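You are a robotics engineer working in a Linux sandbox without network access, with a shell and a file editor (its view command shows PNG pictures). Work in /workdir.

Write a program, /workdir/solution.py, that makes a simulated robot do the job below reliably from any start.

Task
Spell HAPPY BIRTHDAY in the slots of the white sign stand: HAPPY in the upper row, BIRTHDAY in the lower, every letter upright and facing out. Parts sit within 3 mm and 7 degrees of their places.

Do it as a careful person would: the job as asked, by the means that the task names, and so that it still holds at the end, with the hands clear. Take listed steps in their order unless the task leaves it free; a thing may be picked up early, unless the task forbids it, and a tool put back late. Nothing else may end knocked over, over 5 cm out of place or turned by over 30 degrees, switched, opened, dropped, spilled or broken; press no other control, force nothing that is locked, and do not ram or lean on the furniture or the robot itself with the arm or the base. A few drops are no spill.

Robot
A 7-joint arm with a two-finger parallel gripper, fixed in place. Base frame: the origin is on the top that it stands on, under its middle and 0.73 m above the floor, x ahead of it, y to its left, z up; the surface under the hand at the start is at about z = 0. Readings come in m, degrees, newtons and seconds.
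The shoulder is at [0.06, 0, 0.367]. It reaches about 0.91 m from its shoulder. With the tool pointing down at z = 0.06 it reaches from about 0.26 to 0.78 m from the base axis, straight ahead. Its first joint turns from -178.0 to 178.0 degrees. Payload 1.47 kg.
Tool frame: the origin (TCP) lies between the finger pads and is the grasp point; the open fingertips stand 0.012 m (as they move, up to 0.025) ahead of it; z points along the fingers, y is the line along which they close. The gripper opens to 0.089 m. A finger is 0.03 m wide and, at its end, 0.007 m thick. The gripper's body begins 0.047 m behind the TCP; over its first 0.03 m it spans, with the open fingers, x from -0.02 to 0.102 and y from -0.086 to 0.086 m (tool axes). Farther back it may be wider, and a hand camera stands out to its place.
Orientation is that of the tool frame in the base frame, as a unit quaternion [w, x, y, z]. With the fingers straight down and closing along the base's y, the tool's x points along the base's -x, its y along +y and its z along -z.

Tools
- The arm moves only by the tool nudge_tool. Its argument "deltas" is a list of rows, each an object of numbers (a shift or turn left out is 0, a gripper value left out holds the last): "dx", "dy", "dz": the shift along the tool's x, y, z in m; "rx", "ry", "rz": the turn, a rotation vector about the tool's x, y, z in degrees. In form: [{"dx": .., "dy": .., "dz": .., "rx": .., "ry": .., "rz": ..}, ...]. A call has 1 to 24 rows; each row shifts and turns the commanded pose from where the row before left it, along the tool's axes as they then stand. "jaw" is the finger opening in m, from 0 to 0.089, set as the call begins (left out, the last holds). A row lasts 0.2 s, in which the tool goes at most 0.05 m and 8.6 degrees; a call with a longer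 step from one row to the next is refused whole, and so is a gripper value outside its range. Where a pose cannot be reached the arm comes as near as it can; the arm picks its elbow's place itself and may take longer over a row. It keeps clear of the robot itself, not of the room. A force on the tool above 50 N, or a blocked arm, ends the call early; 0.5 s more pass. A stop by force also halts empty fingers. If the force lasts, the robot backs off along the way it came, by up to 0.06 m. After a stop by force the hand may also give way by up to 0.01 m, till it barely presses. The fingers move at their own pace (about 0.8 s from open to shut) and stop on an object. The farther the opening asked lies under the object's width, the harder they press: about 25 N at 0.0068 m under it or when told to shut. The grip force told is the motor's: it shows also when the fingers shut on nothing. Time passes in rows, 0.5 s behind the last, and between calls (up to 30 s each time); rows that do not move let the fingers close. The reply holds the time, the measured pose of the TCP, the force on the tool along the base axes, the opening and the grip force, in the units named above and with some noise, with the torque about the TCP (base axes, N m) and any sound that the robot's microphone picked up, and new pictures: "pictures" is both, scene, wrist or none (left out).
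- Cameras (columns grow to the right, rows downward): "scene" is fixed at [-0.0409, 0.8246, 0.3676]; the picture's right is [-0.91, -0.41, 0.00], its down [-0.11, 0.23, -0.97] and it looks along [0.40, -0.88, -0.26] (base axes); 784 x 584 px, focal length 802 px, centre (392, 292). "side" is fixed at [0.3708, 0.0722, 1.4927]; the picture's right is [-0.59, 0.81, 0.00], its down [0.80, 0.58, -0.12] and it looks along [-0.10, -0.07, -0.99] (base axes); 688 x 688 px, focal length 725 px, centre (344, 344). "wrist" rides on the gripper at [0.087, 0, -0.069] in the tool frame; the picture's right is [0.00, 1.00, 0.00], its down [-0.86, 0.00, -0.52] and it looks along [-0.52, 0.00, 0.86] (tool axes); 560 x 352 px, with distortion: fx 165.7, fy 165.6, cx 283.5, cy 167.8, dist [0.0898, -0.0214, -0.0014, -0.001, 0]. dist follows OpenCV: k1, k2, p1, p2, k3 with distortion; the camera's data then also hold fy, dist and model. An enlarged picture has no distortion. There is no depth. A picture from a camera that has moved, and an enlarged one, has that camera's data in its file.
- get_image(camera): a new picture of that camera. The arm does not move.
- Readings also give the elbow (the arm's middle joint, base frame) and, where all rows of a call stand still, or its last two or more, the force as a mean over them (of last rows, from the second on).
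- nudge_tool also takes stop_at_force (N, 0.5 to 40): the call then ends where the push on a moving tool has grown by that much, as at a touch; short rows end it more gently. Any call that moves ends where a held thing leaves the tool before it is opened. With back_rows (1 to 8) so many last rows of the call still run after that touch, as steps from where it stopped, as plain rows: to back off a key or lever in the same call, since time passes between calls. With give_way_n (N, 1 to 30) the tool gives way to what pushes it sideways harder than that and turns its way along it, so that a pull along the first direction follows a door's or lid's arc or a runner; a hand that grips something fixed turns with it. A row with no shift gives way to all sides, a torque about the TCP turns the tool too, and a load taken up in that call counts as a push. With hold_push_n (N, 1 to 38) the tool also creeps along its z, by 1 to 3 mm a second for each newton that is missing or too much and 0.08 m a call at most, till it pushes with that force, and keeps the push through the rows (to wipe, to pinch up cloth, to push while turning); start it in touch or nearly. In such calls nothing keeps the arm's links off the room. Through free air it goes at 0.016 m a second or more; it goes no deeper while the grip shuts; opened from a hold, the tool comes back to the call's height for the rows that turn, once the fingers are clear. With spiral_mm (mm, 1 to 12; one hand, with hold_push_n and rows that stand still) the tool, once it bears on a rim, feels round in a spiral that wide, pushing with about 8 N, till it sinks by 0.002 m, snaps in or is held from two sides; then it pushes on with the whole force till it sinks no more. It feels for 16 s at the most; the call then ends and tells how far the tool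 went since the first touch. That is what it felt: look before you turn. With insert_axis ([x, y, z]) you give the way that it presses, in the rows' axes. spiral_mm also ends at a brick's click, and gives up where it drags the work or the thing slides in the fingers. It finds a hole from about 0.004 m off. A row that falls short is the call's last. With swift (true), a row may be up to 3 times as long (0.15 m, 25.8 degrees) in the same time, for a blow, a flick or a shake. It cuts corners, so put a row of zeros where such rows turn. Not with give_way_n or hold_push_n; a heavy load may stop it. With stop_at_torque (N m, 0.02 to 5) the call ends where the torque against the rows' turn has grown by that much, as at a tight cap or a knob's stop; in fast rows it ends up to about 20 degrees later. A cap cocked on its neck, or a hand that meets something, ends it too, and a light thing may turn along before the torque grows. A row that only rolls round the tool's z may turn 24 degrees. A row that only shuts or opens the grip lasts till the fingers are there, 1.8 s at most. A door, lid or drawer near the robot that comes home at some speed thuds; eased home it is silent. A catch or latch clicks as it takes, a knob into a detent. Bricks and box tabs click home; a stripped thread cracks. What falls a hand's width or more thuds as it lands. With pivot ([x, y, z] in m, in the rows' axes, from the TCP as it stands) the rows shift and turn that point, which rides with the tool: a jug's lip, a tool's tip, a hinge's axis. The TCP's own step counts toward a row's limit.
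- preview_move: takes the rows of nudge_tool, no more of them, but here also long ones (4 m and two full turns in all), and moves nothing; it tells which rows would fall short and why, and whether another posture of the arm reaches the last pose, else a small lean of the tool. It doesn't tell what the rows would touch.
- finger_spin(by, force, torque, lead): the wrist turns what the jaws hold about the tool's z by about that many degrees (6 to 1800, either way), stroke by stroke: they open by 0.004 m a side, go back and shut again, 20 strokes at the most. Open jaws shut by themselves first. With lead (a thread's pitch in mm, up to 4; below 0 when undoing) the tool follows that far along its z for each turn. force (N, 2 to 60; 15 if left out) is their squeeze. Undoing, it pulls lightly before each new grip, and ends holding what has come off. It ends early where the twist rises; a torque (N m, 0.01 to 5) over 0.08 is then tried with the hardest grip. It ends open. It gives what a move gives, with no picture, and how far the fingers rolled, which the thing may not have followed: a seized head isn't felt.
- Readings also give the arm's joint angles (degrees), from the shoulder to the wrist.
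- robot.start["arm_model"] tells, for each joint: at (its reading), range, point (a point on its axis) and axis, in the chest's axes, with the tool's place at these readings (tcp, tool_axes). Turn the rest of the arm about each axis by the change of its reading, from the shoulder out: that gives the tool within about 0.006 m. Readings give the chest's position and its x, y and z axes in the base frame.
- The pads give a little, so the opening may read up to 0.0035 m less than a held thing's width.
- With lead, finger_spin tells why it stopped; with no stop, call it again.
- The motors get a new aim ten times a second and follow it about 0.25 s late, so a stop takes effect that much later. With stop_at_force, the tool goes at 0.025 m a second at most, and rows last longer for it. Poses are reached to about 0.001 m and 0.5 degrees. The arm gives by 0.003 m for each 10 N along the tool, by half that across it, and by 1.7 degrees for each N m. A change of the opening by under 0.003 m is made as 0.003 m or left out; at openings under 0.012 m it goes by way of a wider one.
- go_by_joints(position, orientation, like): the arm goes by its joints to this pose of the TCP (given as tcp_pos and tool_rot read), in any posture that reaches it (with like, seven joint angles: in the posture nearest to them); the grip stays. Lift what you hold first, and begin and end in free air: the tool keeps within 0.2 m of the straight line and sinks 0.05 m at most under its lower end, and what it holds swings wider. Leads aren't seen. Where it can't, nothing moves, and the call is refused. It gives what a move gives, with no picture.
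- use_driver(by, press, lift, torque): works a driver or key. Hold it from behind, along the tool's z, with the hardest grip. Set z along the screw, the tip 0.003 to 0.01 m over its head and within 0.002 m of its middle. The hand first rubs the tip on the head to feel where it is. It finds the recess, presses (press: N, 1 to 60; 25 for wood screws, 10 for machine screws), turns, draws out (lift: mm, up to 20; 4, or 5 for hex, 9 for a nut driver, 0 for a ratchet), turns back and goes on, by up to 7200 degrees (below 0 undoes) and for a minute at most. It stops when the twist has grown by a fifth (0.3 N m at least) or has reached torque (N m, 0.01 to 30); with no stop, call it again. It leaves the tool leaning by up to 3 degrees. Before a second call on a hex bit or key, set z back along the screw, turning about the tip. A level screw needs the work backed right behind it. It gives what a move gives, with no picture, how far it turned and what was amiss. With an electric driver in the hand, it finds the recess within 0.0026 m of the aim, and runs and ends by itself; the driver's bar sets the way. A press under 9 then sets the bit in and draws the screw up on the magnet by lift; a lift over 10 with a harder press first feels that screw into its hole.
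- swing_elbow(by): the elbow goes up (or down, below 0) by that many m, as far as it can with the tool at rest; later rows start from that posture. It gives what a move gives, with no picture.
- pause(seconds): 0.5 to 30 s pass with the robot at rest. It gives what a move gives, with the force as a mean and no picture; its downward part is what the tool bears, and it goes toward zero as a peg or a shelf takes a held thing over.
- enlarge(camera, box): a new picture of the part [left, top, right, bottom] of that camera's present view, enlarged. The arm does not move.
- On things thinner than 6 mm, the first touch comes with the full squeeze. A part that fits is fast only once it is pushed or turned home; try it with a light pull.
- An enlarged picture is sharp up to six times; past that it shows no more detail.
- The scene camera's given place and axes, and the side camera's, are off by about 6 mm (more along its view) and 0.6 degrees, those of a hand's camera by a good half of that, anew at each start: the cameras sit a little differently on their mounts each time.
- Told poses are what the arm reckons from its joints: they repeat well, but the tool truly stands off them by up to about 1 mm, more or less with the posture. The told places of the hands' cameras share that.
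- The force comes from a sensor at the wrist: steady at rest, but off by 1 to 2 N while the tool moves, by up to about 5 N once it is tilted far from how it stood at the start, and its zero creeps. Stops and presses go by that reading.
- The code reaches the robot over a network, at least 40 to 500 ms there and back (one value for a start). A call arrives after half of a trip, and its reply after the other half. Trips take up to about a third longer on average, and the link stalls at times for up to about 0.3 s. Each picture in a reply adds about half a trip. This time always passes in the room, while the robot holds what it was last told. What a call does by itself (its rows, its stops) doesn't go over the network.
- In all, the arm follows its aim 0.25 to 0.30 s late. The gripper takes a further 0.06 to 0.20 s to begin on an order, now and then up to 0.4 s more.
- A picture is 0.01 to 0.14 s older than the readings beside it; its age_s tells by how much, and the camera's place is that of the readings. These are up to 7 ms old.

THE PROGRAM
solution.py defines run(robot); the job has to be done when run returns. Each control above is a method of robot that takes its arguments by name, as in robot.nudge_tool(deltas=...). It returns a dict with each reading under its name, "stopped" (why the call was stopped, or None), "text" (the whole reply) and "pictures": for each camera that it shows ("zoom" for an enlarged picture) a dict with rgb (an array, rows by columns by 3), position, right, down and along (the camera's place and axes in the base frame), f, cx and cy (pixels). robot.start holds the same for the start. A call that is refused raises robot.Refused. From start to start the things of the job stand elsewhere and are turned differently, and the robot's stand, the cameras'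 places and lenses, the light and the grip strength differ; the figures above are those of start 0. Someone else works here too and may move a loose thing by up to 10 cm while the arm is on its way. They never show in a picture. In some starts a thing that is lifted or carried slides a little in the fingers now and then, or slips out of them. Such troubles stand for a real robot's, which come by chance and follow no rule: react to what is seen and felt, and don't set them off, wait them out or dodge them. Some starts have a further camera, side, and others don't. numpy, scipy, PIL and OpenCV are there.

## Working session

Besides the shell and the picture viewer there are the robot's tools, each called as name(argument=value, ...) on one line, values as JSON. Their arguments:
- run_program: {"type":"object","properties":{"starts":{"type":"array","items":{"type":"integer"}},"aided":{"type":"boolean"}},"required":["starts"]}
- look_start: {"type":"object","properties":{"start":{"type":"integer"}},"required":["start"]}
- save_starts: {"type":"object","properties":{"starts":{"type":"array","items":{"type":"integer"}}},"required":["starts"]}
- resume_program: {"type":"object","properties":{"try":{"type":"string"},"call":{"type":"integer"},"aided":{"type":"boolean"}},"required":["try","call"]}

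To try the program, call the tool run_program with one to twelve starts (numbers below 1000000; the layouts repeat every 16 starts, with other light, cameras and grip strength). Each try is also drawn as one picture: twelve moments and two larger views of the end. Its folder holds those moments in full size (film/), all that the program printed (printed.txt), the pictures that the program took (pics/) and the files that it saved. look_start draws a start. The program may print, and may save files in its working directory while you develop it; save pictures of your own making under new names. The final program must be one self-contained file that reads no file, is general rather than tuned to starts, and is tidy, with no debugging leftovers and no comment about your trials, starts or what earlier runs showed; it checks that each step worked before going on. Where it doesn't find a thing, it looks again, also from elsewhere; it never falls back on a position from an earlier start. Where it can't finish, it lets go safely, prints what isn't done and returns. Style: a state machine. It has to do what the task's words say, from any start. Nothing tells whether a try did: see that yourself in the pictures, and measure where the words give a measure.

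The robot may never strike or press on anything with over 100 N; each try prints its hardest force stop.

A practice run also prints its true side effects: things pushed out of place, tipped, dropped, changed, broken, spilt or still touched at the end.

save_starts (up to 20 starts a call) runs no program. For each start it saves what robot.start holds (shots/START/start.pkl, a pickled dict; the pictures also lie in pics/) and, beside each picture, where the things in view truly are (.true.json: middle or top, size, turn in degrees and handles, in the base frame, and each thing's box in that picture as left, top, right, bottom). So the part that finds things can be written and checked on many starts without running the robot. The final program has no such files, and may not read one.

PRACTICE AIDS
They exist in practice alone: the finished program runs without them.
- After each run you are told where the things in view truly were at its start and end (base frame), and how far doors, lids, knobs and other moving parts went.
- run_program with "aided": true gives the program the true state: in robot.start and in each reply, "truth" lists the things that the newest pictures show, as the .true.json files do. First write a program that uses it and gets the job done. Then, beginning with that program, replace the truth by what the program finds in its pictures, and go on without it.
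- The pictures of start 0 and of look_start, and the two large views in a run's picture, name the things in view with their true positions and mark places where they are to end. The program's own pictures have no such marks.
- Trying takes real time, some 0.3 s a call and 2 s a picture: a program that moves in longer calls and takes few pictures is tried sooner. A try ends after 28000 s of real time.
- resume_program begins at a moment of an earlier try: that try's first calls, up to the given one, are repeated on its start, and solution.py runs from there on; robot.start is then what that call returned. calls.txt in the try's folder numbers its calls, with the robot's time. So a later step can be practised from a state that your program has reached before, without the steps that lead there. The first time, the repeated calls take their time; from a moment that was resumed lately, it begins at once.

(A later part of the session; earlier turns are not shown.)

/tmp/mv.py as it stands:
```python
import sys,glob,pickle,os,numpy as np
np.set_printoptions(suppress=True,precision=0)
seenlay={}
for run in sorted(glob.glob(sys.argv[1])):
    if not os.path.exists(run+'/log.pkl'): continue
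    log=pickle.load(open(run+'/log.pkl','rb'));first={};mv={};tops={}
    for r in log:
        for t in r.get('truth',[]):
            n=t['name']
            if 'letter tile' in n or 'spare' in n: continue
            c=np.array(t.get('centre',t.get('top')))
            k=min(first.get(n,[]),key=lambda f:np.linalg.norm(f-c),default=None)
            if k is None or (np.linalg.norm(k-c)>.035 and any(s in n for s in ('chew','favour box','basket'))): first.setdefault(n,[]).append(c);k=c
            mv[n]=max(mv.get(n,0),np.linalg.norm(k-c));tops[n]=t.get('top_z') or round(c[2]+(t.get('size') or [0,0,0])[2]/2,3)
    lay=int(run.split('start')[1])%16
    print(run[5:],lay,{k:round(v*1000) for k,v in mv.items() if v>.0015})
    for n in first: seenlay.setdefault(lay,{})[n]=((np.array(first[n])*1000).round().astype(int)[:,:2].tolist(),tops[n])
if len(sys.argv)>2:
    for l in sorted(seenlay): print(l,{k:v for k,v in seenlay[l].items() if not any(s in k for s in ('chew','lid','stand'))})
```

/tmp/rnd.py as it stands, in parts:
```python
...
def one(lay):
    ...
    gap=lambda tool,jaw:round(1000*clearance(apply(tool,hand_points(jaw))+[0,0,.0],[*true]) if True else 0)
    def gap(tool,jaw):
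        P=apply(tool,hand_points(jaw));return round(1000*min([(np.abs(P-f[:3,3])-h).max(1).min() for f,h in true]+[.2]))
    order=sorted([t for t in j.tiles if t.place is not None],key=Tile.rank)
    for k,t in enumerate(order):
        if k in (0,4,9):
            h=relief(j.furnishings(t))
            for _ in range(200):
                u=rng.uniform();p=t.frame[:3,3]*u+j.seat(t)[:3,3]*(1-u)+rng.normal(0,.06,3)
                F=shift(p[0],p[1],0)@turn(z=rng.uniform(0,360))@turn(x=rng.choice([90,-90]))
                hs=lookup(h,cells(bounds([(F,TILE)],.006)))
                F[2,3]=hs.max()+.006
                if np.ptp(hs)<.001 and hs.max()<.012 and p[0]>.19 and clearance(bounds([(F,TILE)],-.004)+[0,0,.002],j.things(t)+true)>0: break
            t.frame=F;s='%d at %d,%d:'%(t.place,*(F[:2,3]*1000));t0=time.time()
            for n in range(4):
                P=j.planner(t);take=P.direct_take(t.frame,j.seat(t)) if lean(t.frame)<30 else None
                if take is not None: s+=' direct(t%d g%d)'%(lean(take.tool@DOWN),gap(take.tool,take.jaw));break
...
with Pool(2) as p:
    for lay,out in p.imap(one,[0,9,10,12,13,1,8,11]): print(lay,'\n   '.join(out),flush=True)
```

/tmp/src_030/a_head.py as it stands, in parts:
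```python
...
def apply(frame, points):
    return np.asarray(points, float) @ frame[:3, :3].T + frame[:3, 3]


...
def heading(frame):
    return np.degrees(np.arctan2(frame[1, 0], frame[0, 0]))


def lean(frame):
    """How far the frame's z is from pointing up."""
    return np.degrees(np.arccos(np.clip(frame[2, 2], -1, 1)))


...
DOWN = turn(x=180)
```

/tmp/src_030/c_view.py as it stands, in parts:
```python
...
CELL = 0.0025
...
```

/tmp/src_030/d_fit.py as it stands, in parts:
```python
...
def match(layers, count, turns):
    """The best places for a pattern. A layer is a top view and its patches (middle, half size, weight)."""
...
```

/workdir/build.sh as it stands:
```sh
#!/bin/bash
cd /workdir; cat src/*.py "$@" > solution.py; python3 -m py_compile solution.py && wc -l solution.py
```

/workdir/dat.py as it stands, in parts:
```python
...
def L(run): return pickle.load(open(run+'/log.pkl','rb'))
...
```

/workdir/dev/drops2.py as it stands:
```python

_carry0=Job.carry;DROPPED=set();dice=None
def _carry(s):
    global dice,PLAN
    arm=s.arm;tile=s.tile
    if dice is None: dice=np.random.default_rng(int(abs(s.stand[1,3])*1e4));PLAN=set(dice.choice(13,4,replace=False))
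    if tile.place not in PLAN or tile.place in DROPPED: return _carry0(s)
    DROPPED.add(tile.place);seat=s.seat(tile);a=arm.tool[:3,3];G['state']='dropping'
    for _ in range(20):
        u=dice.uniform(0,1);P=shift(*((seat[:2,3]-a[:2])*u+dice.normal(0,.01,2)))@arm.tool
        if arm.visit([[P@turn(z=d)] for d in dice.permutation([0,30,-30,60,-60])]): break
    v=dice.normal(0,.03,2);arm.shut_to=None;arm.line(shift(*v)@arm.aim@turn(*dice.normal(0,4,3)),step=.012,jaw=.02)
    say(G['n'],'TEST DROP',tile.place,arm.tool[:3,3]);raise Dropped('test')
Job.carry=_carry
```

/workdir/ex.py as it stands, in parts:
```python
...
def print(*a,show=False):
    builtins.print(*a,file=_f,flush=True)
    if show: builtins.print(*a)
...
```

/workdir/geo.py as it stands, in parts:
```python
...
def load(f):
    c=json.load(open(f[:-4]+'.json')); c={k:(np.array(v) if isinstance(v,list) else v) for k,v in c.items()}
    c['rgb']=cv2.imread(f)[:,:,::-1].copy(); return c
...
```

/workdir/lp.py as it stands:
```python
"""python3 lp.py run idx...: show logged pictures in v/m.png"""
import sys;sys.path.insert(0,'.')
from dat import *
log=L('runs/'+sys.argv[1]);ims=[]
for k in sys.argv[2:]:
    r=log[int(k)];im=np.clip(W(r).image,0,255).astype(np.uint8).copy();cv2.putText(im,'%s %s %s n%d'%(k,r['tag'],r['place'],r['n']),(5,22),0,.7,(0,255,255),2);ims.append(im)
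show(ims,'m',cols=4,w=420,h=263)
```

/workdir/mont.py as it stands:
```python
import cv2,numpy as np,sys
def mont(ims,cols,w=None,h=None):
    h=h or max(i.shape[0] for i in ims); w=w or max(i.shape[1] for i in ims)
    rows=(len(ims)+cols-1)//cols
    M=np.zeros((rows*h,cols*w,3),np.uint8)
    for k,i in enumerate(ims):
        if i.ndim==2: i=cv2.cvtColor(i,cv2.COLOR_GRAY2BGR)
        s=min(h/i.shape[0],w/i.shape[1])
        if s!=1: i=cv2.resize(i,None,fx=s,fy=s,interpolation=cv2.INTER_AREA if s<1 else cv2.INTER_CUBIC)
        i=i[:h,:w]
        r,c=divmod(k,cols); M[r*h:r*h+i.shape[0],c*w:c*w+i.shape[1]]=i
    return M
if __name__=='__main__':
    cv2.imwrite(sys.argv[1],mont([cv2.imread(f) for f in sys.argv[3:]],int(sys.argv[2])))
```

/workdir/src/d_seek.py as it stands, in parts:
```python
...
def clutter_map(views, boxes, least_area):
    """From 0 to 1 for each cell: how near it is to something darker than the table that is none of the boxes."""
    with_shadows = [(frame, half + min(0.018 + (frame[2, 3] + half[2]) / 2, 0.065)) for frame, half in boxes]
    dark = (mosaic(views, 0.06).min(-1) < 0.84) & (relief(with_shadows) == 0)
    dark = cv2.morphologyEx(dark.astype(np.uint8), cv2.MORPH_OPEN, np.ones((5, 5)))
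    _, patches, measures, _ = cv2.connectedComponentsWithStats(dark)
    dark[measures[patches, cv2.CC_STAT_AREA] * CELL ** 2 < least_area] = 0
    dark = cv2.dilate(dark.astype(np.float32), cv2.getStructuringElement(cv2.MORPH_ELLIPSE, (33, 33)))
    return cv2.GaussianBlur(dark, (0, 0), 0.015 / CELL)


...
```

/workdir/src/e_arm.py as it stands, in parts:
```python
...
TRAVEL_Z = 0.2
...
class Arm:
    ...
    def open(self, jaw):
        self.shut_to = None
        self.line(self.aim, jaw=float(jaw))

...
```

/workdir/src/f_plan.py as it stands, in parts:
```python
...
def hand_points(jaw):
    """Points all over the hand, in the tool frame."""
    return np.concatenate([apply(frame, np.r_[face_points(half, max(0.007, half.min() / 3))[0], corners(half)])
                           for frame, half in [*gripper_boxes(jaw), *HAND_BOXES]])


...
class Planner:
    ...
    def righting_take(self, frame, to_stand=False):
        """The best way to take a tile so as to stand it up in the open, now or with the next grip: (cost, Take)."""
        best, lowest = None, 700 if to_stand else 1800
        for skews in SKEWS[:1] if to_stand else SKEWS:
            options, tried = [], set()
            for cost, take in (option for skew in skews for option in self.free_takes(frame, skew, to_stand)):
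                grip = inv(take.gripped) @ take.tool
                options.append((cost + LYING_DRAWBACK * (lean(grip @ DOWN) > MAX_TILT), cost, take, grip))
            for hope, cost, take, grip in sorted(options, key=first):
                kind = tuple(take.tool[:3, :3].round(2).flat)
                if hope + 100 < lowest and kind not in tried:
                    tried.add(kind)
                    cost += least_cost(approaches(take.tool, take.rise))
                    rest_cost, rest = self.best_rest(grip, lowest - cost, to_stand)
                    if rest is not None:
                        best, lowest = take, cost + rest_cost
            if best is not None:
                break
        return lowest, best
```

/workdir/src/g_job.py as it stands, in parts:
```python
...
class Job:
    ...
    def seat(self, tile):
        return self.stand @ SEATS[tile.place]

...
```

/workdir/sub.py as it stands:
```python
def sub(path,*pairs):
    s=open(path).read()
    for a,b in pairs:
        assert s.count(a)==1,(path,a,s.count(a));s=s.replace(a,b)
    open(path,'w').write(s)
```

```bash
cd /workdir && python3 - <<'E'
from sub import sub
sub('src/d_seek.py',
('''    dark = cv2.dilate(dark.astype(np.float32), cv2.getStructuringElement(cv2.MORPH_ELLIPSE, (33, 33)))
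    return cv2.GaussianBlur(dark, (0, 0), 0.015 / CELL)
''','''    around = cv2.dilate(dark, cv2.getStructuringElement(cv2.MORPH_ELLIPSE, (33, 33)))
    return cv2.GaussianBlur((around + 0.4 * dark).astype(np.float32), (0, 0), 0.015 / CELL)
'''),
('"""From 0 to 1 for each cell: how near it is to something darker than the table that is none of the boxes."""','"""For each cell: about 1 beside, and more on, something darker than the table that is none of the boxes."""'))
E
cat > /tmp/near.py <<'E'
src=open('/tmp/rnd.py').read()
src=src.replace("u=rng.uniform();p=t.frame[:3,3]*u+j.seat(t)[:3,3]*(1-u)+rng.normal(0,.06,3)","a=rng.uniform(1.8,4.5);f_,h_=true[rng.integers(len(true))];p=f_[:3,3]+(h_+rng.uniform(.02,.06))*[np.cos(a),np.sin(a),0]")
src=src.replace("[0,9,10,12,13,1,8,11]","[0,9,12,1,14,7]")
exec(src)
E
time python3 - < /tmp/near.py
```

```text
0 0 at 514,-20: take(c1405 t59 g-9) rest(340,-317 l0 t30 g138) direct(t0 g200) 3s
   4 at 514,-58: take(c1238 t59 g23) rest(320,310 l89 t30 g196) take(c150 t29 g144) rest(320,310 l0 t59 g187) direct(t0 g142) 15s
   9 at 518,-67: take(c696 t59 g38) rest(320,310 l89 t30 g196) take(c150 t29 g144) rest(320,310 l0 t59 g187) direct(t0 g101) 15s
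9 0 at 507,-69: take(c1404 t15 g10) rest(441,-409 l89 t15 g200) take(c334 t44 g77) rest(363,217 l0 t45 g116) direct(t0 g102) 11s
   4 at 478,128: take(c573 t15 g18) rest(319,-409 l89 t15 g200) take(c323 t44 g157) rest(319,-409 l0 t45 g200) direct(t0 g200) 12s
   9 at 537,-161: take(c1709 t0 g-3) rest(319,-409 l89 t0 g200) take(c323 t44 g157) rest(319,-409 l0 t45 g200) direct(t0 g200) 10s
12 0 at 480,-89: take(c1625 t30 g-41) rest(400,-467 l0 t59 g44) direct(t8 g200) 19s
   4 at 451,-145: take(c1695 t59 g-8) rest(400,-467 l89 t30 g200) take(c174 t29 g200) rest(296,157 l0 t59 g145) direct(t0 g106) 11s
   9 at 434,-190: take(c687 t15 g29) rest(400,-467 l89 t15 g200) take(c335 t59 g43) rest(278,-466 l0 t30 g200) direct(t0 g185) 11s
1 0 at 556,-155: take(c744 t14 g24) rest(311,-379 l89 t14 g200) take(c164 t29 g200) rest(311,-379 l0 t59 g67) direct(t0 g200) 11s
   4 at 585,-118: take(c1729 t15 g3) rest(311,-379 l89 t15 g200) take(c164 t29 g200) rest(311,-379 l0 t59 g67) direct(t0 g200) 17s
   9 at 574,-134: take(c1325 t15 g18) rest(311,-379 l89 t14 g200) take(c198 t29 g184) rest(344,-318 l0 t59 g200) direct(t0 g200) 13s
14 0 at 514,-213: take(c317 t29 g28) rest(373,-477 l0 t59 g69) direct(t0 g200) 3s
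   4 at 482,-143: take(c1673 t0 g10) rest(373,-477 l89 t0 g200) take(c369 t59 g65) rest(373,-477 l0 t30 g200) direct(t0 g200) 22s
   9 at 501,-177: take(c1120 t59 g3) rest(373,-477 l0 t30 g200) direct(t0 g200) 3s
7 0 at 485,-178: take(c309 t29 g40) rest(441,-471 l0 t59 g58) direct(t8 g200) 7s
   4 at 506,-105: take(c1562 t59 g6) rest(347,162 l89 t30 g169) take(c199 t29 g118) rest(347,162 l0 t59 g148) direct(t0 g109) 17s
   9 at 547,-225: take(c901 t15 g39) rest(441,-471 l89 t15 g200) take(c336 t59 g57) rest(319,-474 l0 t30 g200) direct(t0 g197) 14s
real	1m58.656s
user	3m40.190s
sys	0m0.451s
```

```bash
cd /workdir && sed -i 's/700 if to_stand else 1800/700 if to_stand else 2100/' src/f_plan.py && ./build.sh dev/log.py dev/drops2.py && python3 -c "import ast;ast.parse(open('solution.py').read())"
```

```text
1882 solution.py
```

run_program(starts=[90,84,92,80], aided=true)

```text
start 90: the program ran to its end; ended at 1558 s after 736 calls; force stops 0; side effects: desk bag on the floor; desk bag was pushed out of place; picture: runs/032_start90/film.png
truly, at the start (base frame, m): sign stand middle [0.261, -0.3, 0.033], turned -28.0 degrees; letter tile middle [0.282, -0.625, 0.035], turned -113.0 degrees; letter tile middle [0.324, -0.112, 0.037], turned -82.0 degrees; letter tile middle [0.408, 0.087, 0.04], turned 98.0 degrees; letter tile middle [0.407, -0.611, 0.035], turned -113.0 degrees; letter tile middle [0.33, -0.511, 0.035], turned -113.0 degrees; letter tile middle [0.359, -0.725, 0.035], turned -113.0 degrees; letter tile middle [0.307, 0.011, 0.037], turned -82.0 degrees; letter tile middle [0.424, -0.036, 0.04], turned -82.0 degrees; letter tile middle [0.299, 0.073, 0.037], turned 98.0 degrees; letter tile middle [0.433, -0.097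, 0.04], turned -82.0 degrees; letter tile middle [0.383, -0.668, 0.035], turned -113.0 degrees; letter tile middle [0.258, -0.682, 0.035], turned -113.0 degrees; letter tile middle [0.416, 0.026, 0.04], turned -82.0 degrees; kraft party bag middle [0.582, -0.099, 0.06]; spare letter middle [0.315, -0.05, 0.037], turned -82.0 degrees
truly, at the end (base frame, m): sign stand middle [0.261, -0.3, 0.033], turned -28.0 degrees; letter tile middle [0.213, -0.24, 0.08], turned -28.0 degrees; letter tile middle [0.324, -0.367, 0.038], turned -28.0 degrees; letter tile middle [0.306, -0.29, 0.08], turned -28.0 degrees; letter tile middle [0.275, -0.273, 0.08], turned -28.0 degrees; letter tile middle [0.337, -0.306, 0.08], turned -28.0 degrees; letter tile middle [0.138, -0.27, 0.038], turned -28.0 degrees; letter tile middle [0.169, -0.287, 0.038], turned -28.0 degrees; letter tile middle [0.2, -0.303, 0.038], turned -28.0 degrees; letter tile middle [0.231, -0.319, 0.038], turned -28.0 degrees; letter tile middle [0.262, -0.335, 0.038], turned -28.0 degrees; letter tile middle [0.293, -0.351, 0.038], turned -27.0 degrees; letter tile middle [0.243, -0.257, 0.08], turned -28.0 degrees; letter tile middle [0.355, -0.384, 0.038], turned -28.0 degrees; favour jar lid middle [0.565, -0.25, 0.081], turned 90.0 degrees; spare letter middle [0.324, -0.046, 0.035], turned -80.0 degrees
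CARRY: test
CARRY: test
CARRY: test
CARRY: test
end 736 1558.3 13 [1, 1, 1, 1, 1]

start 84: the program ran to its end; ended at 1478 s after 676 calls; force stops 0; side effects: none; picture: runs/032_start84/film.png
truly, at the start (base frame, m): sign stand middle [0.219, -0.168, 0.033], turned -94.0 degrees; letter tile middle [0.31, -0.515, 0.035], turned -91.0 degrees; letter tile middle [0.265, 0.047, 0.035], turned -90.0 degrees; letter tile middle [0.375, 0.233, 0.035], turned 90.0 degrees; letter tile middle [0.42, -0.454, 0.035], turned -91.0 degrees; letter tile middle [0.311, -0.391, 0.035], turned -91.0 degrees; letter tile middle [0.419, -0.578, 0.035], turned -91.0 degrees; letter tile middle [0.265, 0.171, 0.035], turned -90.0 degrees; letter tile middle [0.375, 0.109, 0.035], turned -90.0 degrees; letter tile middle [0.265, 0.233, 0.035], turned 90.0 degrees; letter tile middle [0.375, 0.047, 0.035], turned -90.0 degrees; letter tile middle [0.42, -0.516, 0.035], turned -91.0 degrees; letter tile middle [0.309, -0.577, 0.035], turned -91.0 degrees; letter tile middle [0.375, 0.171, 0.035], turned -90.0 degrees; favour jar lid middle [0.565, -0.1, 0.081], turned 90.0 degrees; kraft party bag middle [0.565, 0.06, 0.059]
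truly, at the end (base frame, m): sign stand middle [0.219, -0.168, 0.033], turned -94.0 degrees; letter tile middle [0.252, -0.1, 0.08], turned -94.0 degrees; letter tile middle [0.183, -0.254, 0.038], turned -94.0 degrees; letter tile middle [0.246, -0.204, 0.08], turned -94.0 degrees; letter tile middle [0.248, -0.17, 0.08], turned -93.0 degrees; letter tile middle [0.244, -0.239, 0.08], turned -93.0 degrees; letter tile middle [0.196, -0.044, 0.038], turned -94.0 degrees; letter tile middle [0.193, -0.079, 0.038], turned -93.0 degrees; letter tile middle [0.191, 0.023, 0.006], turned 1.0 degrees; letter tile middle [0.189, -0.148, 0.038], turned -93.0 degrees; letter tile middle [0.187, -0.184, 0.038], turned -94.0 degrees; letter tile middle [0.184, -0.218, 0.038], turned -93.0 degrees; letter tile middle [0.251, -0.135, 0.08], turned -94.0 degrees; letter tile middle [0.18, -0.289, 0.038], turned -94.0 degrees; favour jar lid middle [0.565, -0.1, 0.081], turned 90.0 degrees; favour jar middle [0.565, -0.1, 0.043], turned 90.0 degrees
CARRY: test
CARRY: test
  !! 268 make_room 2 Setback there is no room to grip the R [ 0.24 -0.08  0.21]
MAKE_ROOM: there is no room to grip the R
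CARRY: test
  !! 429 make_room 2 Setback there is no room to grip the R [ 0.18 -0.29  0.2 ]
MAKE_ROOM: there is no room to grip the R
CARRY: test
Not done: the R, letter 3 of BIRTHDAY, is not known to be in its slot.
end 676 1478.2 12 [9, 1, 1, 1]

start 92: the program ran to its end; ended at 2545 s after 1062 calls; force stops 0; side effects: none; picture: runs/032_start92/film.png
truly, at the start (base frame, m): sign stand middle [0.272, -0.223, 0.033], turned -95.0 degrees; letter tile middle [0.222, -0.568, 0.035], turned -91.0 degrees; letter tile middle [0.245, -0.006, 0.035], turned -89.0 degrees; letter tile middle [0.351, 0.182, 0.035], turned 91.0 degrees; letter tile middle [0.333, -0.507, 0.035], turned -91.0 degrees; letter tile middle [0.224, -0.444, 0.035], turned -91.0 degrees; letter tile middle [0.331, -0.631, 0.035], turned -91.0 degrees; letter tile middle [0.243, 0.118, 0.035], turned -89.0 degrees; letter tile middle [0.354, 0.058, 0.035], turned -89.0 degrees; letter tile middle [0.242, 0.18, 0.035], turned 91.0 degrees; letter tile middle [0.355, -0.004, 0.035], turned -89.0 degrees; letter tile middle [0.332, -0.569, 0.035], turned -91.0 degrees; letter tile middle [0.221, -0.63, 0.035], turned -91.0 degrees; letter tile middle [0.353, 0.12, 0.035], turned -89.0 degrees; spare letter middle [0.223, -0.506, 0.035], turned -91.0 degrees; spare letter middle [0.334, -0.445, 0.035], turned -91.0 degrees
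truly, at the end (base frame, m): sign stand middle [0.272, -0.223, 0.033], turned -95.0 degrees; letter tile middle [0.308, -0.156, 0.08], turned -95.0 degrees; letter tile middle [0.305, -0.191, 0.08], turned -96.0 degrees; letter tile middle [0.127, -0.093, 0.006], turned -52.0 degrees; letter tile middle [0.301, -0.226, 0.08], turned -95.0 degrees; letter tile middle [0.295, -0.295, 0.08], turned -95.0 degrees; letter tile middle [0.252, -0.099, 0.038], turned -95.0 degrees; letter tile middle [0.249, -0.133, 0.038], turned -95.0 degrees; letter tile middle [0.246, -0.168, 0.038], turned -95.0 degrees; letter tile middle [0.243, -0.203, 0.038], turned -96.0 degrees; letter tile middle [0.239, -0.237, 0.038], turned -95.0 degrees; letter tile middle [0.236, -0.273, 0.038], turned -96.0 degrees; letter tile middle [0.233, -0.308, 0.038], turned -95.0 degrees; letter tile middle [0.23, -0.343, 0.038], turned -95.0 degrees; favour jar lid middle [0.515, -0.15, 0.081], turned 90.0 degrees; favour jar middle [0.515, -0.15, 0.043], turned 90.0 degrees
CARRY: test
  !! 157 carry 0 Dropped the tile has slipped out of the fingers [ 0.4  -0.25  0.24]
CARRY: the tile has slipped out of the fingers
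CARRY: test
  !! 403 carry 1 Dropped the tile has slipped out of the fingers [ 0.29 -0.45  0.2 ]
CARRY: the tile has slipped out of the fingers
CARRY: test
  !! 735 carry 8 Dropped the tile has slipped out of the fingers [ 0.33 -0.36  0.23]
CARRY: the tile has slipped out of the fingers
  !! 838 pick 8 Dropped the tile has slipped out of the fingers [ 0.4  -0.47  0.15]
PICK: the tile has slipped out of the fingers
CARRY: test
  !! 1032 make_room 11 Setback there is no room to grip the P [ 0.07 -0.19  0.2 ]
MAKE_ROOM: there is no room to grip the P
  !! 1051 make_room 11 Setback there is no room to grip the P [ 0.29 -0.29  0.2 ]
MAKE_ROOM: there is no room to grip the P
Not done: the P, letter 4 of HAPPY, is not known to be in its slot.
end 1062 2544.7 12 [3, 1, 2, 9, 3]

start 80: the program ran to its end; ended at 2072 s after 821 calls; force stops 0; side effects: none; picture: runs/032_start80/film.png
truly, at the start (base frame, m): sign stand middle [0.365, -0.072, 0.033], turned 56.0 degrees; letter tile middle [0.28, -0.416, 0.035], turned -92.0 degrees; letter tile middle [0.265, 0.147, 0.035], turned -90.0 degrees; letter tile middle [0.375, 0.333, 0.035], turned 90.0 degrees; letter tile middle [0.393, -0.359, 0.035], turned -92.0 degrees; letter tile middle [0.285, -0.293, 0.035], turned -92.0 degrees; letter tile middle [0.388, -0.483, 0.035], turned -92.0 degrees; letter tile middle [0.265, 0.271, 0.035], turned -90.0 degrees; letter tile middle [0.375, 0.209, 0.035], turned -90.0 degrees; letter tile middle [0.265, 0.333, 0.035], turned 90.0 degrees; letter tile middle [0.375, 0.147, 0.035], turned -90.0 degrees; letter tile middle [0.39, -0.421, 0.035], turned -92.0 degrees; letter tile middle [0.278, -0.478, 0.035], turned -92.0 degrees; letter tile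 middle [0.375, 0.271, 0.035], turned -90.0 degrees; kraft party bag middle [0.565, 0.16, 0.059]; left letter board middle [0.345, 0.24, 0.01], turned -90.0 degrees
truly, at the end (base frame, m): sign stand middle [0.365, -0.072, 0.033], turned 56.0 degrees; letter tile middle [0.301, -0.113, 0.08], turned 56.0 degrees; letter tile middle [0.32, -0.084, 0.08], turned 56.0 degrees; letter tile middle [0.36, -0.026, 0.08], turned 56.0 degrees; letter tile middle [0.34, -0.055, 0.08], turned 56.0 degrees; letter tile middle [0.38, 0.002, 0.08], turned 55.0 degrees; letter tile middle [0.322, -0.19, 0.038], turned 55.0 degrees; letter tile middle [0.342, -0.162, 0.038], turned 56.0 degrees; letter tile middle [0.361, -0.133, 0.038], turned 56.0 degrees; letter tile middle [0.381, -0.104, 0.038], turned 56.0 degrees; letter tile middle [0.401, -0.075, 0.038], turned 56.0 degrees; letter tile middle [0.421, -0.046, 0.038], turned 56.0 degrees; letter tile middle [0.44, -0.016, 0.038], turned 56.0 degrees; letter tile middle [0.46, 0.012, 0.038], turned 56.0 degrees; favour jar lid middle [0.565, 0.0, 0.081], turned 90.0 degrees; spare letter middle [0.395, -0.297, 0.035], turned -92.0 degrees
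CARRY: test
CARRY: test
  !! 266 pick 4 Blocked the fingers cannot get down to the tile [0.48 0.08 0.04]
PICK: the fingers cannot get down to the tile
CARRY: test
CARRY: test
end 821 2071.9 13 [2, 1, 1, 1, 1]
```

```bash
cd /workdir && python3 /tmp/mv.py 'runs/032_*'; python3 - <<'E'
from dat import *
import re
log=L('runs/032_start90')
T={}
for l in open('runs/032_start90/calls.txt'):
    m=re.match(r'\s*(\d+)\D+?([\d.]+)',l)
    if m: T[int(m[1])]=float(m[2])
last=None
for i,r in enumerate(log):
    g=[t for t in r['truth'] if 'bag' in t['name']];b=[u for u in r['truth'] if 'left letter board' in u['name']]
    if g or b:
        key=(g and tuple(g[0]['centre']),b and tuple(b[0]['centre']))
        if key!=last: print(i,r['n'],T.get(r['n']),r['tag'],r['place'],g and ((np.array(g[0]['centre'])*1000),g[0]['top_z']),'board',b and (np.array(b[0]['centre'])*1000,b[0]['yaw'],b[0]['tilt']),'tcp',r['tool'][:3,3].round(3)*1000)
        last=key
E
```

```text
032_start80 0 {'kraft party bag': 9}
032_start84 4 {}
032_start90 10 {'kraft party bag': 19, 'left letter board': 11}
032_start92 12 {}
1 5 7.8 survey None (array([582., -99.,  60.]), 0.135) board [] tcp [ 426. -133.  385.]
2 7 9.7 survey None [] board (array([391.,  -9.,  14.]), -82.0, 2) tcp [427. 134. 385.]
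6 15 16.5 survey None (array([582., -99.,  60.]), 0.135) board (array([391.,  -9.,  14.]), -82.0, 2) tcp [500.  -1. 300.]
13 29 55.7 take_stock None [] board (array([391.,  -9.,  14.]), -82.0, 2) tcp [447.   0. 205.]
21 54 112.1 search 0 (array([582., -99.,  60.]), 0.135) board [] tcp [ 427. -132.  386.]
22 56 113.9 search 0 [] board (array([391.,  -9.,  14.]), -82.0, 2) tcp [427. 134. 385.]
26 64 121.4 search 0 (array([582., -99.,  60.]), 0.135) board (array([391.,  -9.,  14.]), -82.0, 2) tcp [499.  -1. 300.]
39 99 231.9 examine 0 (array([583., -99.,  61.]), 0.137) board (array([392.,  -8.,  14.]), -82.0, 2) tcp [512. 119. 205.]
40 101 234.6 examine 0 [] board (array([392.,  -8.,  14.]), -82.0, 2) tcp [431. 106. 205.]
42 105 242.8 examine 0 (array([583., -99.,  61.]), 0.137) board (array([392.,  -8.,  14.]), -82.0, 2) tcp [526.  38. 205.]
43 107 248.7 examine 0 [] board (array([392.,  -8.,  14.]), -82.0, 2) tcp [468. 164. 205.]
44 109 252.3 examine 0 (array([583., -99.,  61.]), 0.137) board (array([392.,  -8.,  14.]), -82.0, 2) tcp [490. -21. 206.]
46 117 274.1 put_down 0 (array([583., -98.,  61.]), 0.137) board (array([393.,  -7.,  14.]), -82.0, 1) tcp [478.  83. 200.]
49 128 301.4 examine 0 [] board (array([393.,  -7.,  14.]), -82.0, 1) tcp [431. 105. 206.]
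51 132 309.7 examine 0 (array([583., -98.,  61.]), 0.137) board (array([393.,  -7.,  14.]), -82.0, 1) tcp [526.  39. 205.]
52 134 316.6 examine 0 [] board (array([393.,  -7.,  14.]), -82.0, 1) tcp [392. 108. 205.]
53 136 320.7 examine 0 (array([583., -98.,  61.]), 0.137) board (array([393.,  -7.,  14.]), -82.0, 1) tcp [564.  33. 205.]
58 156 358.3 pick 1 [] board (array([393.,  -7.,  14.]), -82.0, 1) tcp [305.  12. 112.]
60 171 388.4 search 1 (array([583., -98.,  61.]), 0.137) board [] tcp [ 427. -132.  385.]
61 173 390.9 search 1 [] board (array([393.,  -7.,  14.]), -82.0, 1) tcp [427. 134. 385.]
65 181 398.4 search 1 (array([583., -98.,  61.]), 0.137) board (array([393.,  -7.,  14.]), -82.0, 1) tcp [499.  -1. 300.]
72 195 442.8 examine 1 [] board (array([393.,  -7.,  14.]), -82.0, 1) tcp [379.  73. 205.]
80 215 514.0 put_down 1 (array([583., -98.,  61.]), 0.137) board (array([393.,  -7.,  14.]), -82.0, 1) tcp [479.  71.  90.]
82 223 528.0 examine 1 [] board (array([393.,  -7.,  14.]), -82.0, 1) tcp [431. 105. 205.]
84 227 536.2 examine 1 (array([583., -98.,  61.]), 0.137) board (array([393.,  -7.,  14.]), -82.0, 1) tcp [526.  39. 205.]
86 231 544.4 examine 1 [] board (array([393.,  -7.,  14.]), -82.0, 1) tcp [466. 163. 205.]
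88 238 568.0 put_down 1 (array([583., -98.,  61.]), 0.137) board (array([393.,  -7.,  14.]), -82.0, 1) tcp [475.  98. 200.]
89 243 581.1 put_down 1 [] board (array([393.,  -7.,  14.]), -82.0, 1) tcp [475.  98. 115.]
90 249 591.9 examine 1 (array([583., -98.,  61.]), 0.137) board (array([393.,  -7.,  14.]), -82.0, 1) tcp [513. 119. 205.]
91 251 597.5 examine 1 [] board (array([393.,  -7.,  14.]), -82.0, 1) tcp [432. 106. 205.]
93 255 606.2 examine 1 (array([583., -98.,  61.]), 0.137) board (array([393.,  -7.,  14.]), -82.0, 1) tcp [526.  38. 205.]
94 257 609.9 examine 1 [] board (array([393.,  -7.,  14.]), -82.0, 1) tcp [468. 164. 205.]
95 259 614.0 examine 1 (array([583., -98.,  61.]), 0.137) board (array([393.,  -7.,  14.]), -82.0, 1) tcp [489. -21. 205.]
100 279 651.6 pick 2 [] board (array([393.,  -7.,  14.]), -82.0, 1) tcp [424. -36. 114.]
112 330 739.4 search 4 (array([ 584., -103.,   60.]), 0.132) board [] tcp [ 427. -132.  385.]
113 332 741.3 search 4 [] board (array([393.,  -6.,  14.]), -81.0, 2) tcp [427. 134. 385.]
117 340 749.4 search 4 (array([ 584., -103.,   60.]), 0.132) board (array([393.,  -6.,  14.]), -81.0, 2) tcp [500.  -1. 300.]
124 354 794.8 examine 4 (array([ 584., -103.,   60.]), 0.132) board [] tcp [ 573. -140.  205.]
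130 368 829.9 pick 4 (array([ 587., -106.,   60.]), 0.132) board [] tcp [ 479. -167.   82.]
131 372 838.7 put_down 4 (array([ 583., -118.,   59.]), 0.131) board [] tcp [ 535. -190.  200.]
132 376 850.0 put_down 4 [] board (array([392.,  -8.,  13.]), -82.0, 2) tcp [ 377. -106.  113.]
149 442 970.0 search 6 (array([ 583., -118.,   59.]), 0.131) board [] tcp [ 427. -132.  386.]
150 444 971.9 search 6 [] board (array([392.,  -8.,  13.]), -82.0, 2) tcp [427. 133. 385.]
154 452 979.5 search 6 (array([ 583., -118.,   59.]), 0.131) board (array([392.,  -8.,  13.]), -82.0, 2) tcp [499.   0. 300.]
162 468 1029.9 examine 6 [] board (array([392.,  -8.,  13.]), -82.0, 2) tcp [ 299. -162.  205.]
169 493 1090.6 put_down 6 (array([ 583., -118.,   59.]), 0.131) board (array([392.,  -8.,  13.]), -82.0, 2) tcp [502.  75.  88.]
170 499 1103.1 examine 6 [] board (array([397.,  -1.,  10.]), -80.0, 0) tcp [513. 120. 204.]
210 606 1335.1 put_down 7 [] board (array([396.,  -1.,  10.]), -80.0, 0) tcp [422.  28. 200.]
212 615 1352.3 examine 7 [] board (array([397.,  -1.,  10.]), -80.0, 0) tcp [512. 119. 205.]
```

View /workdir/runs/032_start90/film.png

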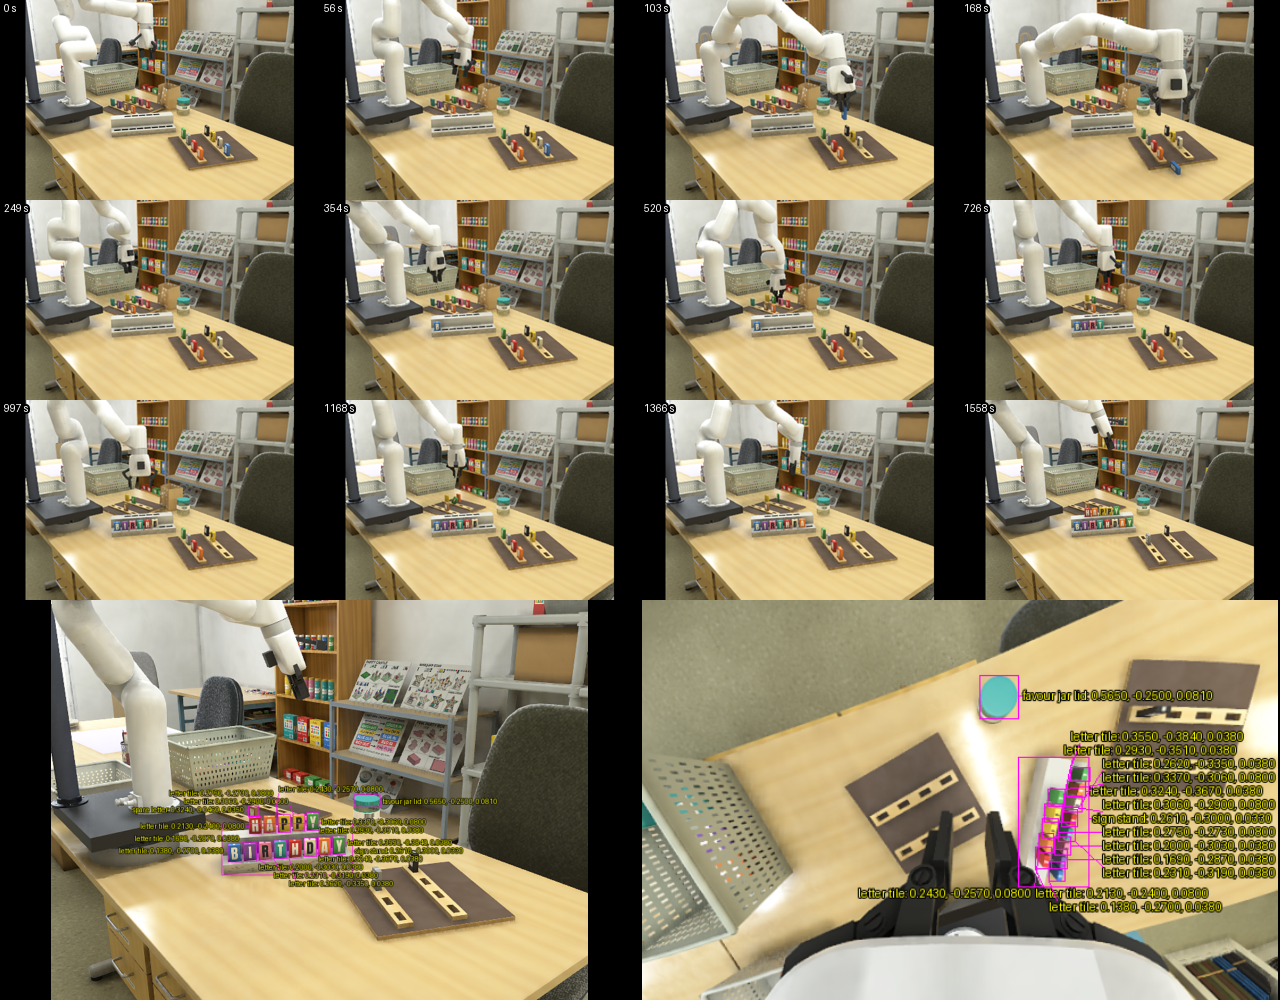

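```bash
cd /workdir && sed -n '486,500p' runs/032_start90/calls.txt; grep -n -A14 "PUT_DOWN 6" runs/032_start90/log.txt | cut -c1-220 | head -40; python3 - <<'E'
from dat import *
log=L('runs/032_start90')
r=log[169];g=[t for t in r['truth'] if 'bag' in t['name']][0];print(g)
P=apply(r['tool'],hand_points(r['jaw']));print('hand y range',P[:,1].min(),P[:,1].max(),'lean',lean(r['tool']@DOWN),'heading',heading(r['tool']))
print([ (t['centre'],t['yaw'],t['tilt']) for t in log[6]['truth'] if 'left letter' in t['name']],[t for t in log[6]['truth'] if 'bag' in t['name']])
E
python3 lp.py 032_start90 6 154 169 170 172 173 174 175
```

```text
486 1072.9 s go_by_joints
487 1075.8 s go_by_joints
488 1078.7 s go_by_joints
489 1083.8 s nudge_tool
490 1083.9 s enlarge
491 1086.6 s nudge_tool
492 1089.6 s nudge_tool
493 1090.6 s nudge_tool
494 1093.0 s nudge_tool
495 1094.9 s go_by_joints
496 1095.0 s enlarge
497 1097.5 s go_by_joints
498 1097.6 s enlarge
499 1103.1 s go_by_joints
500 1103.2 s enlarge
305:483 t 1065.9 PUT_DOWN 6 [ 28.  12. -24. 158. 105. -42. -18.]
306-    fit 168 letter 1 sup 1.00 moved [ 0.1 -0.2  0.  -0.3  0.2 -0. ] vs truth [-0.  -0.2  0.8] lean 90/90
307-    fit 169 letter 1 sup 1.00 moved [-0.  -0.6  0.   0.2 -0.2  0. ] vs truth [ 0.3 -0.3 -0.6] lean 90/90
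308-    494 nudge_tool None [0.5031, 0.0752, 0.0439] F [0.6, 0.1, -0.5] T [0.0, 0.15, 0.04] 0.0518
309-    495 nudge_tool stopped in row 12: the force on the tool changed by as much as was asked; the commanded pose now lies on the row's line, as far along as the tool got [0.5033, 0.0753, 0.0386] F [0.6, 0.2, 0.3] T [-
310-497 t 1093.0 CHOOSE 6 [  6.  43.   3.  79.  -0. 103.   3.]
311-497 t 1093.0 EXAMINE 6 [  6.  43.   3.  79.  -0. 103.   3.]
312-    fit 173 letter 4 sup 0.91 moved [-0.3 -0.1  0.   0.   0.6  0.7] vs truth [ 0.3 -0.9 -0.2] lean 90/90
313-    fit 173 letter 1 sup 0.96 moved [-0.3 -0.   0.2 -0.4  1.2  1.1] vs truth [ 0.3 -0.6  0.1] lean 91/90
314-    fit 173 letter 1 sup 0.93 moved [-0.2  0.   0.3  0.6  1.5 -0.8] vs truth [ 0.3 -0.6  0. ] lean 91/90
315-    fit 173 letter 1 sup 1.00 moved [-0.4 -0.  -0.2 -0.4 -1.1 -0.8] vs truth [ 0.4 -1.1  0.2] lean 89/90
316-    fit 173 letter 1 sup 0.93 moved [-0.5  0.2 -0.2  0.8 -1.2  1. ] vs truth [ 0.1 -1.   0.3] lean 89/90
317-    fit 173 letter 4 sup 0.93 moved [-0.  0.  0.  0.  0.  0.] vs truth [ 0.3 -0.9 -0.2] lean 90/90
318-    fit 175 letter 6 sup 0.94 moved [-0.2  0.1 -0.1 -0.3 -0.7  0.2] vs truth [ 0.2 -0.9  0. ] lean 89/90
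319-    fit 175 letter 1 sup 0.96 moved [-0.1 -0.2  0.3 -0.   1.8  0.9] vs truth [ 0.3 -0.6  0.2] lean 91/90
--
329:516 t 1134.9 PUT_DOWN 6 [ 29.  16.   0. 125. -46.  66. -40.]
330-    fit 177 letter 1 sup 1.00 moved [ 1.   1.   0.5 -0.1 -0.8 -0.1] vs truth [ 0.6 -0.2  0.6] lean 90/89
331-    fit 178 letter 1 sup 1.00 moved [ 0.1 -0.1  0.4  0.  -0.1 -0.1] vs truth [ 0.2  0.1  1.2  0.1 -0.2 -0.2] 1
332-    523 nudge_tool None [0.4782, 0.0896, 0.051] F [-0.6, -0.9, -1.3] T [-0.02, -0.05, 0.1] 0.0119
333-    524 nudge_tool stopped in row 15: the force on the tool changed by as much as was asked; the commanded pose now lies on the row's line, as far along as the tool got [0.4778, 0.0897, 0.0423] F [-0.5, -1.0, -0.7] T
334-526 t 1155.9 CHOOSE 6 [ 28.  18.   4. 123. -45.  71. 143.]
335-526 t 1155.9 EXAMINE 6 [ 28.  18.   4. 123. -45.  71. 143.]
336-    fit 182 letter 4 sup 0.86 moved [-0.  -0.  -0.3  0.4 -0.5  1. ] vs truth [ 0.  -0.2 -0.2 -0.1 -0.3 -0.3] 0
337-    fit 182 letter 1 sup 1.00 moved [0.3 0.3 0.5 0.9 1.  1.1] vs truth [0.3 0.1 0.3 0.8 0.8 0.9] 0
338-    fit 182 letter 1 sup 1.00 moved [ 0.1  0.   0.6 -1.   1.  -0.5] vs truth [ 0.2 -0.2  0.3 -1.   0.8 -0.8] 0
339-    fit 182 letter 1 sup 1.00 moved [-0.3 -0.2  0.7 -1.  -0.9  0.8] vs truth [-0.3 -0.4  0.5 -1.1 -1.2  0.5] 0
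340-    fit 182 letter 1 sup 0.90 moved [-0.3 -0.   0.7  0.9 -0.8 -1.2] vs truth [-0.3 -0.2  0.5  0.9 -1.1 -1.5] 0
341-    fit 182 letter 4 sup 0.86 moved [-0. -0.  0. -0.  0.  0.] vs truth [ 0.  -0.2 -0.2 -0.1 -0.2 -0.3] 0
342-    fit 184 letter 6 sup 0.82 moved [0.2 0.1 0.2 0.  0.  0.7] vs truth [ 0.2 -0.1 -0.  -0.1 -0.2  0.4] 0
343-    fit 184 letter 1 sup 1.00 moved [0.2 0.2 0.5 1.  1.  0.5] vs truth [0.3 0.  0.4 0.9 0.8 0.9] 0
{'name': 'kraft party bag', 'centre': [0.583, -0.118, 0.059], 'corners': [[0.543, -0.065, 0.002], [0.533, -0.164, 0.002], [0.615, -0.187, 0.131], [0.628, -0.058, 0.115]], 'top_z': 0.131}
hand y range 0.004798819363303133 0.15379197166838154 lean 44.91528743901045 heading 7.222960537646899
[([0.391, -0.009, 0.014], -82.0, 2)] [{'name': 'kraft party bag', 'centre': [0.582, -0.099, 0.06], 'corners': [[0.622, -0.03, 0.131], [0.538, -0.046, 0.001], [0.533, -0.161, 0.13], [0.625, -0.165, 0.006]], 'top_z': 0.135}]
```

View /workdir/v/m.png

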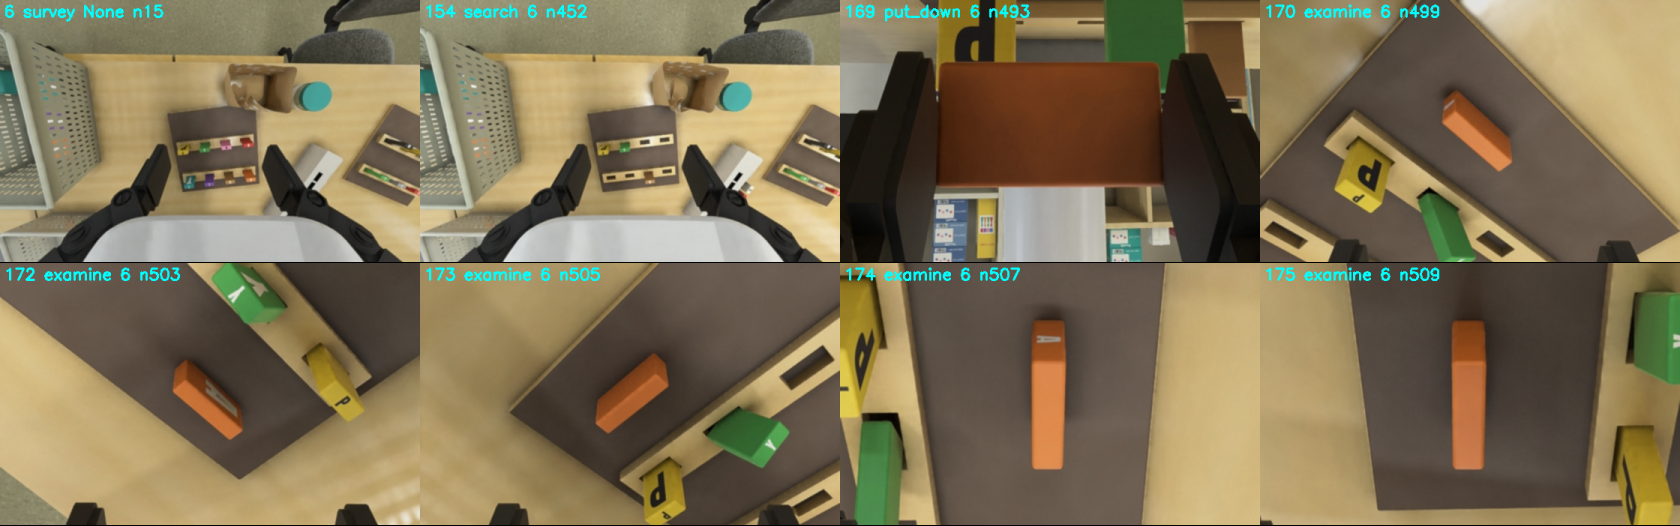

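```bash
cd /workdir
cat > /tmp/nat.py <<'E'
import glob,pickle,os,re,numpy as np
np.set_printoptions(suppress=True,precision=0)
Z=[]
for run in sorted(glob.glob('runs/02[2-7]_*')+glob.glob('runs/03[02]_*')):
    if not os.path.exists(run+'/log.pkl'): continue
    log=pickle.load(open(run+'/log.pkl','rb'));p=[r for r in log if r['tag']=='pick']
    if p: Z.append((int(run.split('start')[1])%16,[round(b[2,3]*1000,1) for b in p[0]['boards']]))
    for l in open(run+'/log.txt'):
        m=re.match(r'\s*!! (\d+) (\w+) (\d+) Dropped the tile.*(\[.*\])',l)
        if m:
            n,pl=int(m[1]),int(m[3]);nx=[r for r in log if r['n']>n and r['tag']=='pick' and r['place']==pl]
            t=nx and [t for t in nx[0]['tiles'] if t['place']==pl][0]['last']
            print(run[5:],m[2],pl,m[4],nx and (t[:3,3]*1000,int(np.hypot(t[0,3]-.06,t[1,3])*1000)))
print(sorted([z for z in Z if max(z[1],default=0)>1.2]));print(np.percentile([float(v) for l,z in Z if l!=10 for v in z],[0,5,50,95,100])*10,'(0.1 mm)')
E
python3 /tmp/nat.py
```

```text
023_start32 pick 3 [0.27 0.33 0.19] (array([203., 293.,  14.]), 325)
023_start32 put_down 3 [0.44 0.33 0.14] (array([506., 285.,   5.]), 528)
023_start33 insert 0 [0.34 0.13 0.14] (array([293., 240.,   6.]), 334)
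023_start33 carry 11 [0.52 0.05 0.2 ] (array([561.,  68.,  11.]), 505)
023_start33 put_down 11 [ 0.3  -0.39  0.19] (array([ 308., -343.,   15.]), 423)
023_start34 pick 1 [0.27 0.2  0.19] (array([325., 222.,  15.]), 345)
023_start38 carry 5 [ 0.39 -0.41  0.19] (array([ 365., -416.,   20.]), 515)
023_start38 put_down 5 [0.45 0.24 0.19] (array([429., 241.,  15.]), 440)
024_start36 carry 0 [ 0.44 -0.57  0.23] []
025_start19 carry 0 [ 0.38 -0.15  0.23] (array([ 431., -199.,    6.]), 421)
025_start24 insert 4 [0.41 0.29 0.21] (array([477., 364.,   6.]), 554)
025_start24 put_down 9 [0.39 0.21 0.19] (array([373., 196.,  14.]), 369)
025_start24 carry 11 [0.28 0.31 0.2 ] (array([306., 282.,   6.]), 374)
026_start3 put_down 9 [0.44 0.23 0.1 ] (array([522., 150.,   6.]), 485)
026_start41 carry 8 [ 0.4  -0.14  0.19] (array([ 413., -129.,   26.]), 375)
026_start41 carry 11 [ 0.44 -0.15  0.19] []
026_start8 put_down 12 [ 0.47 -0.09  0.09] (array([ 471., -112.,   36.]), 425)
026_start8 put_down 10 [ 0.47 -0.09  0.09] []
027_start41 carry 6 [ 0.4  -0.02  0.21] (array([ 351., -168.,    6.]), 336)
030_start66 carry 4 [ 0.32 -0.1   0.13] (array([ 316., -100.,   37.]), 274)
030_start69 pick 5 [ 0.41 -0.07  0.19] (array([359., -49.,  15.]), 303)
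030_start71 put_down 2 [0.44 0.17 0.14] (array([439., 116.,  23.]), 396)
032_start92 carry 0 [ 0.4  -0.25  0.24] (array([ 459., -195.,    5.]), 443)
032_start92 carry 1 [ 0.29 -0.45  0.2 ] (array([ 291., -406.,   14.]), 467)
032_start92 carry 8 [ 0.33 -0.36  0.23] (array([ 290., -468.,   14.]), 521)
032_start92 pick 8 [ 0.4  -0.47  0.15] (array([ 402., -471.,   35.]), 581)
[(10, [np.float64(2.9), np.float64(-0.7)]), (10, [np.float64(2.9), np.float64(1.1)]), (10, [np.float64(3.8), np.float64(0.8)])]
[-11.  -5.   0.   7.  10.] (0.1 mm)
```

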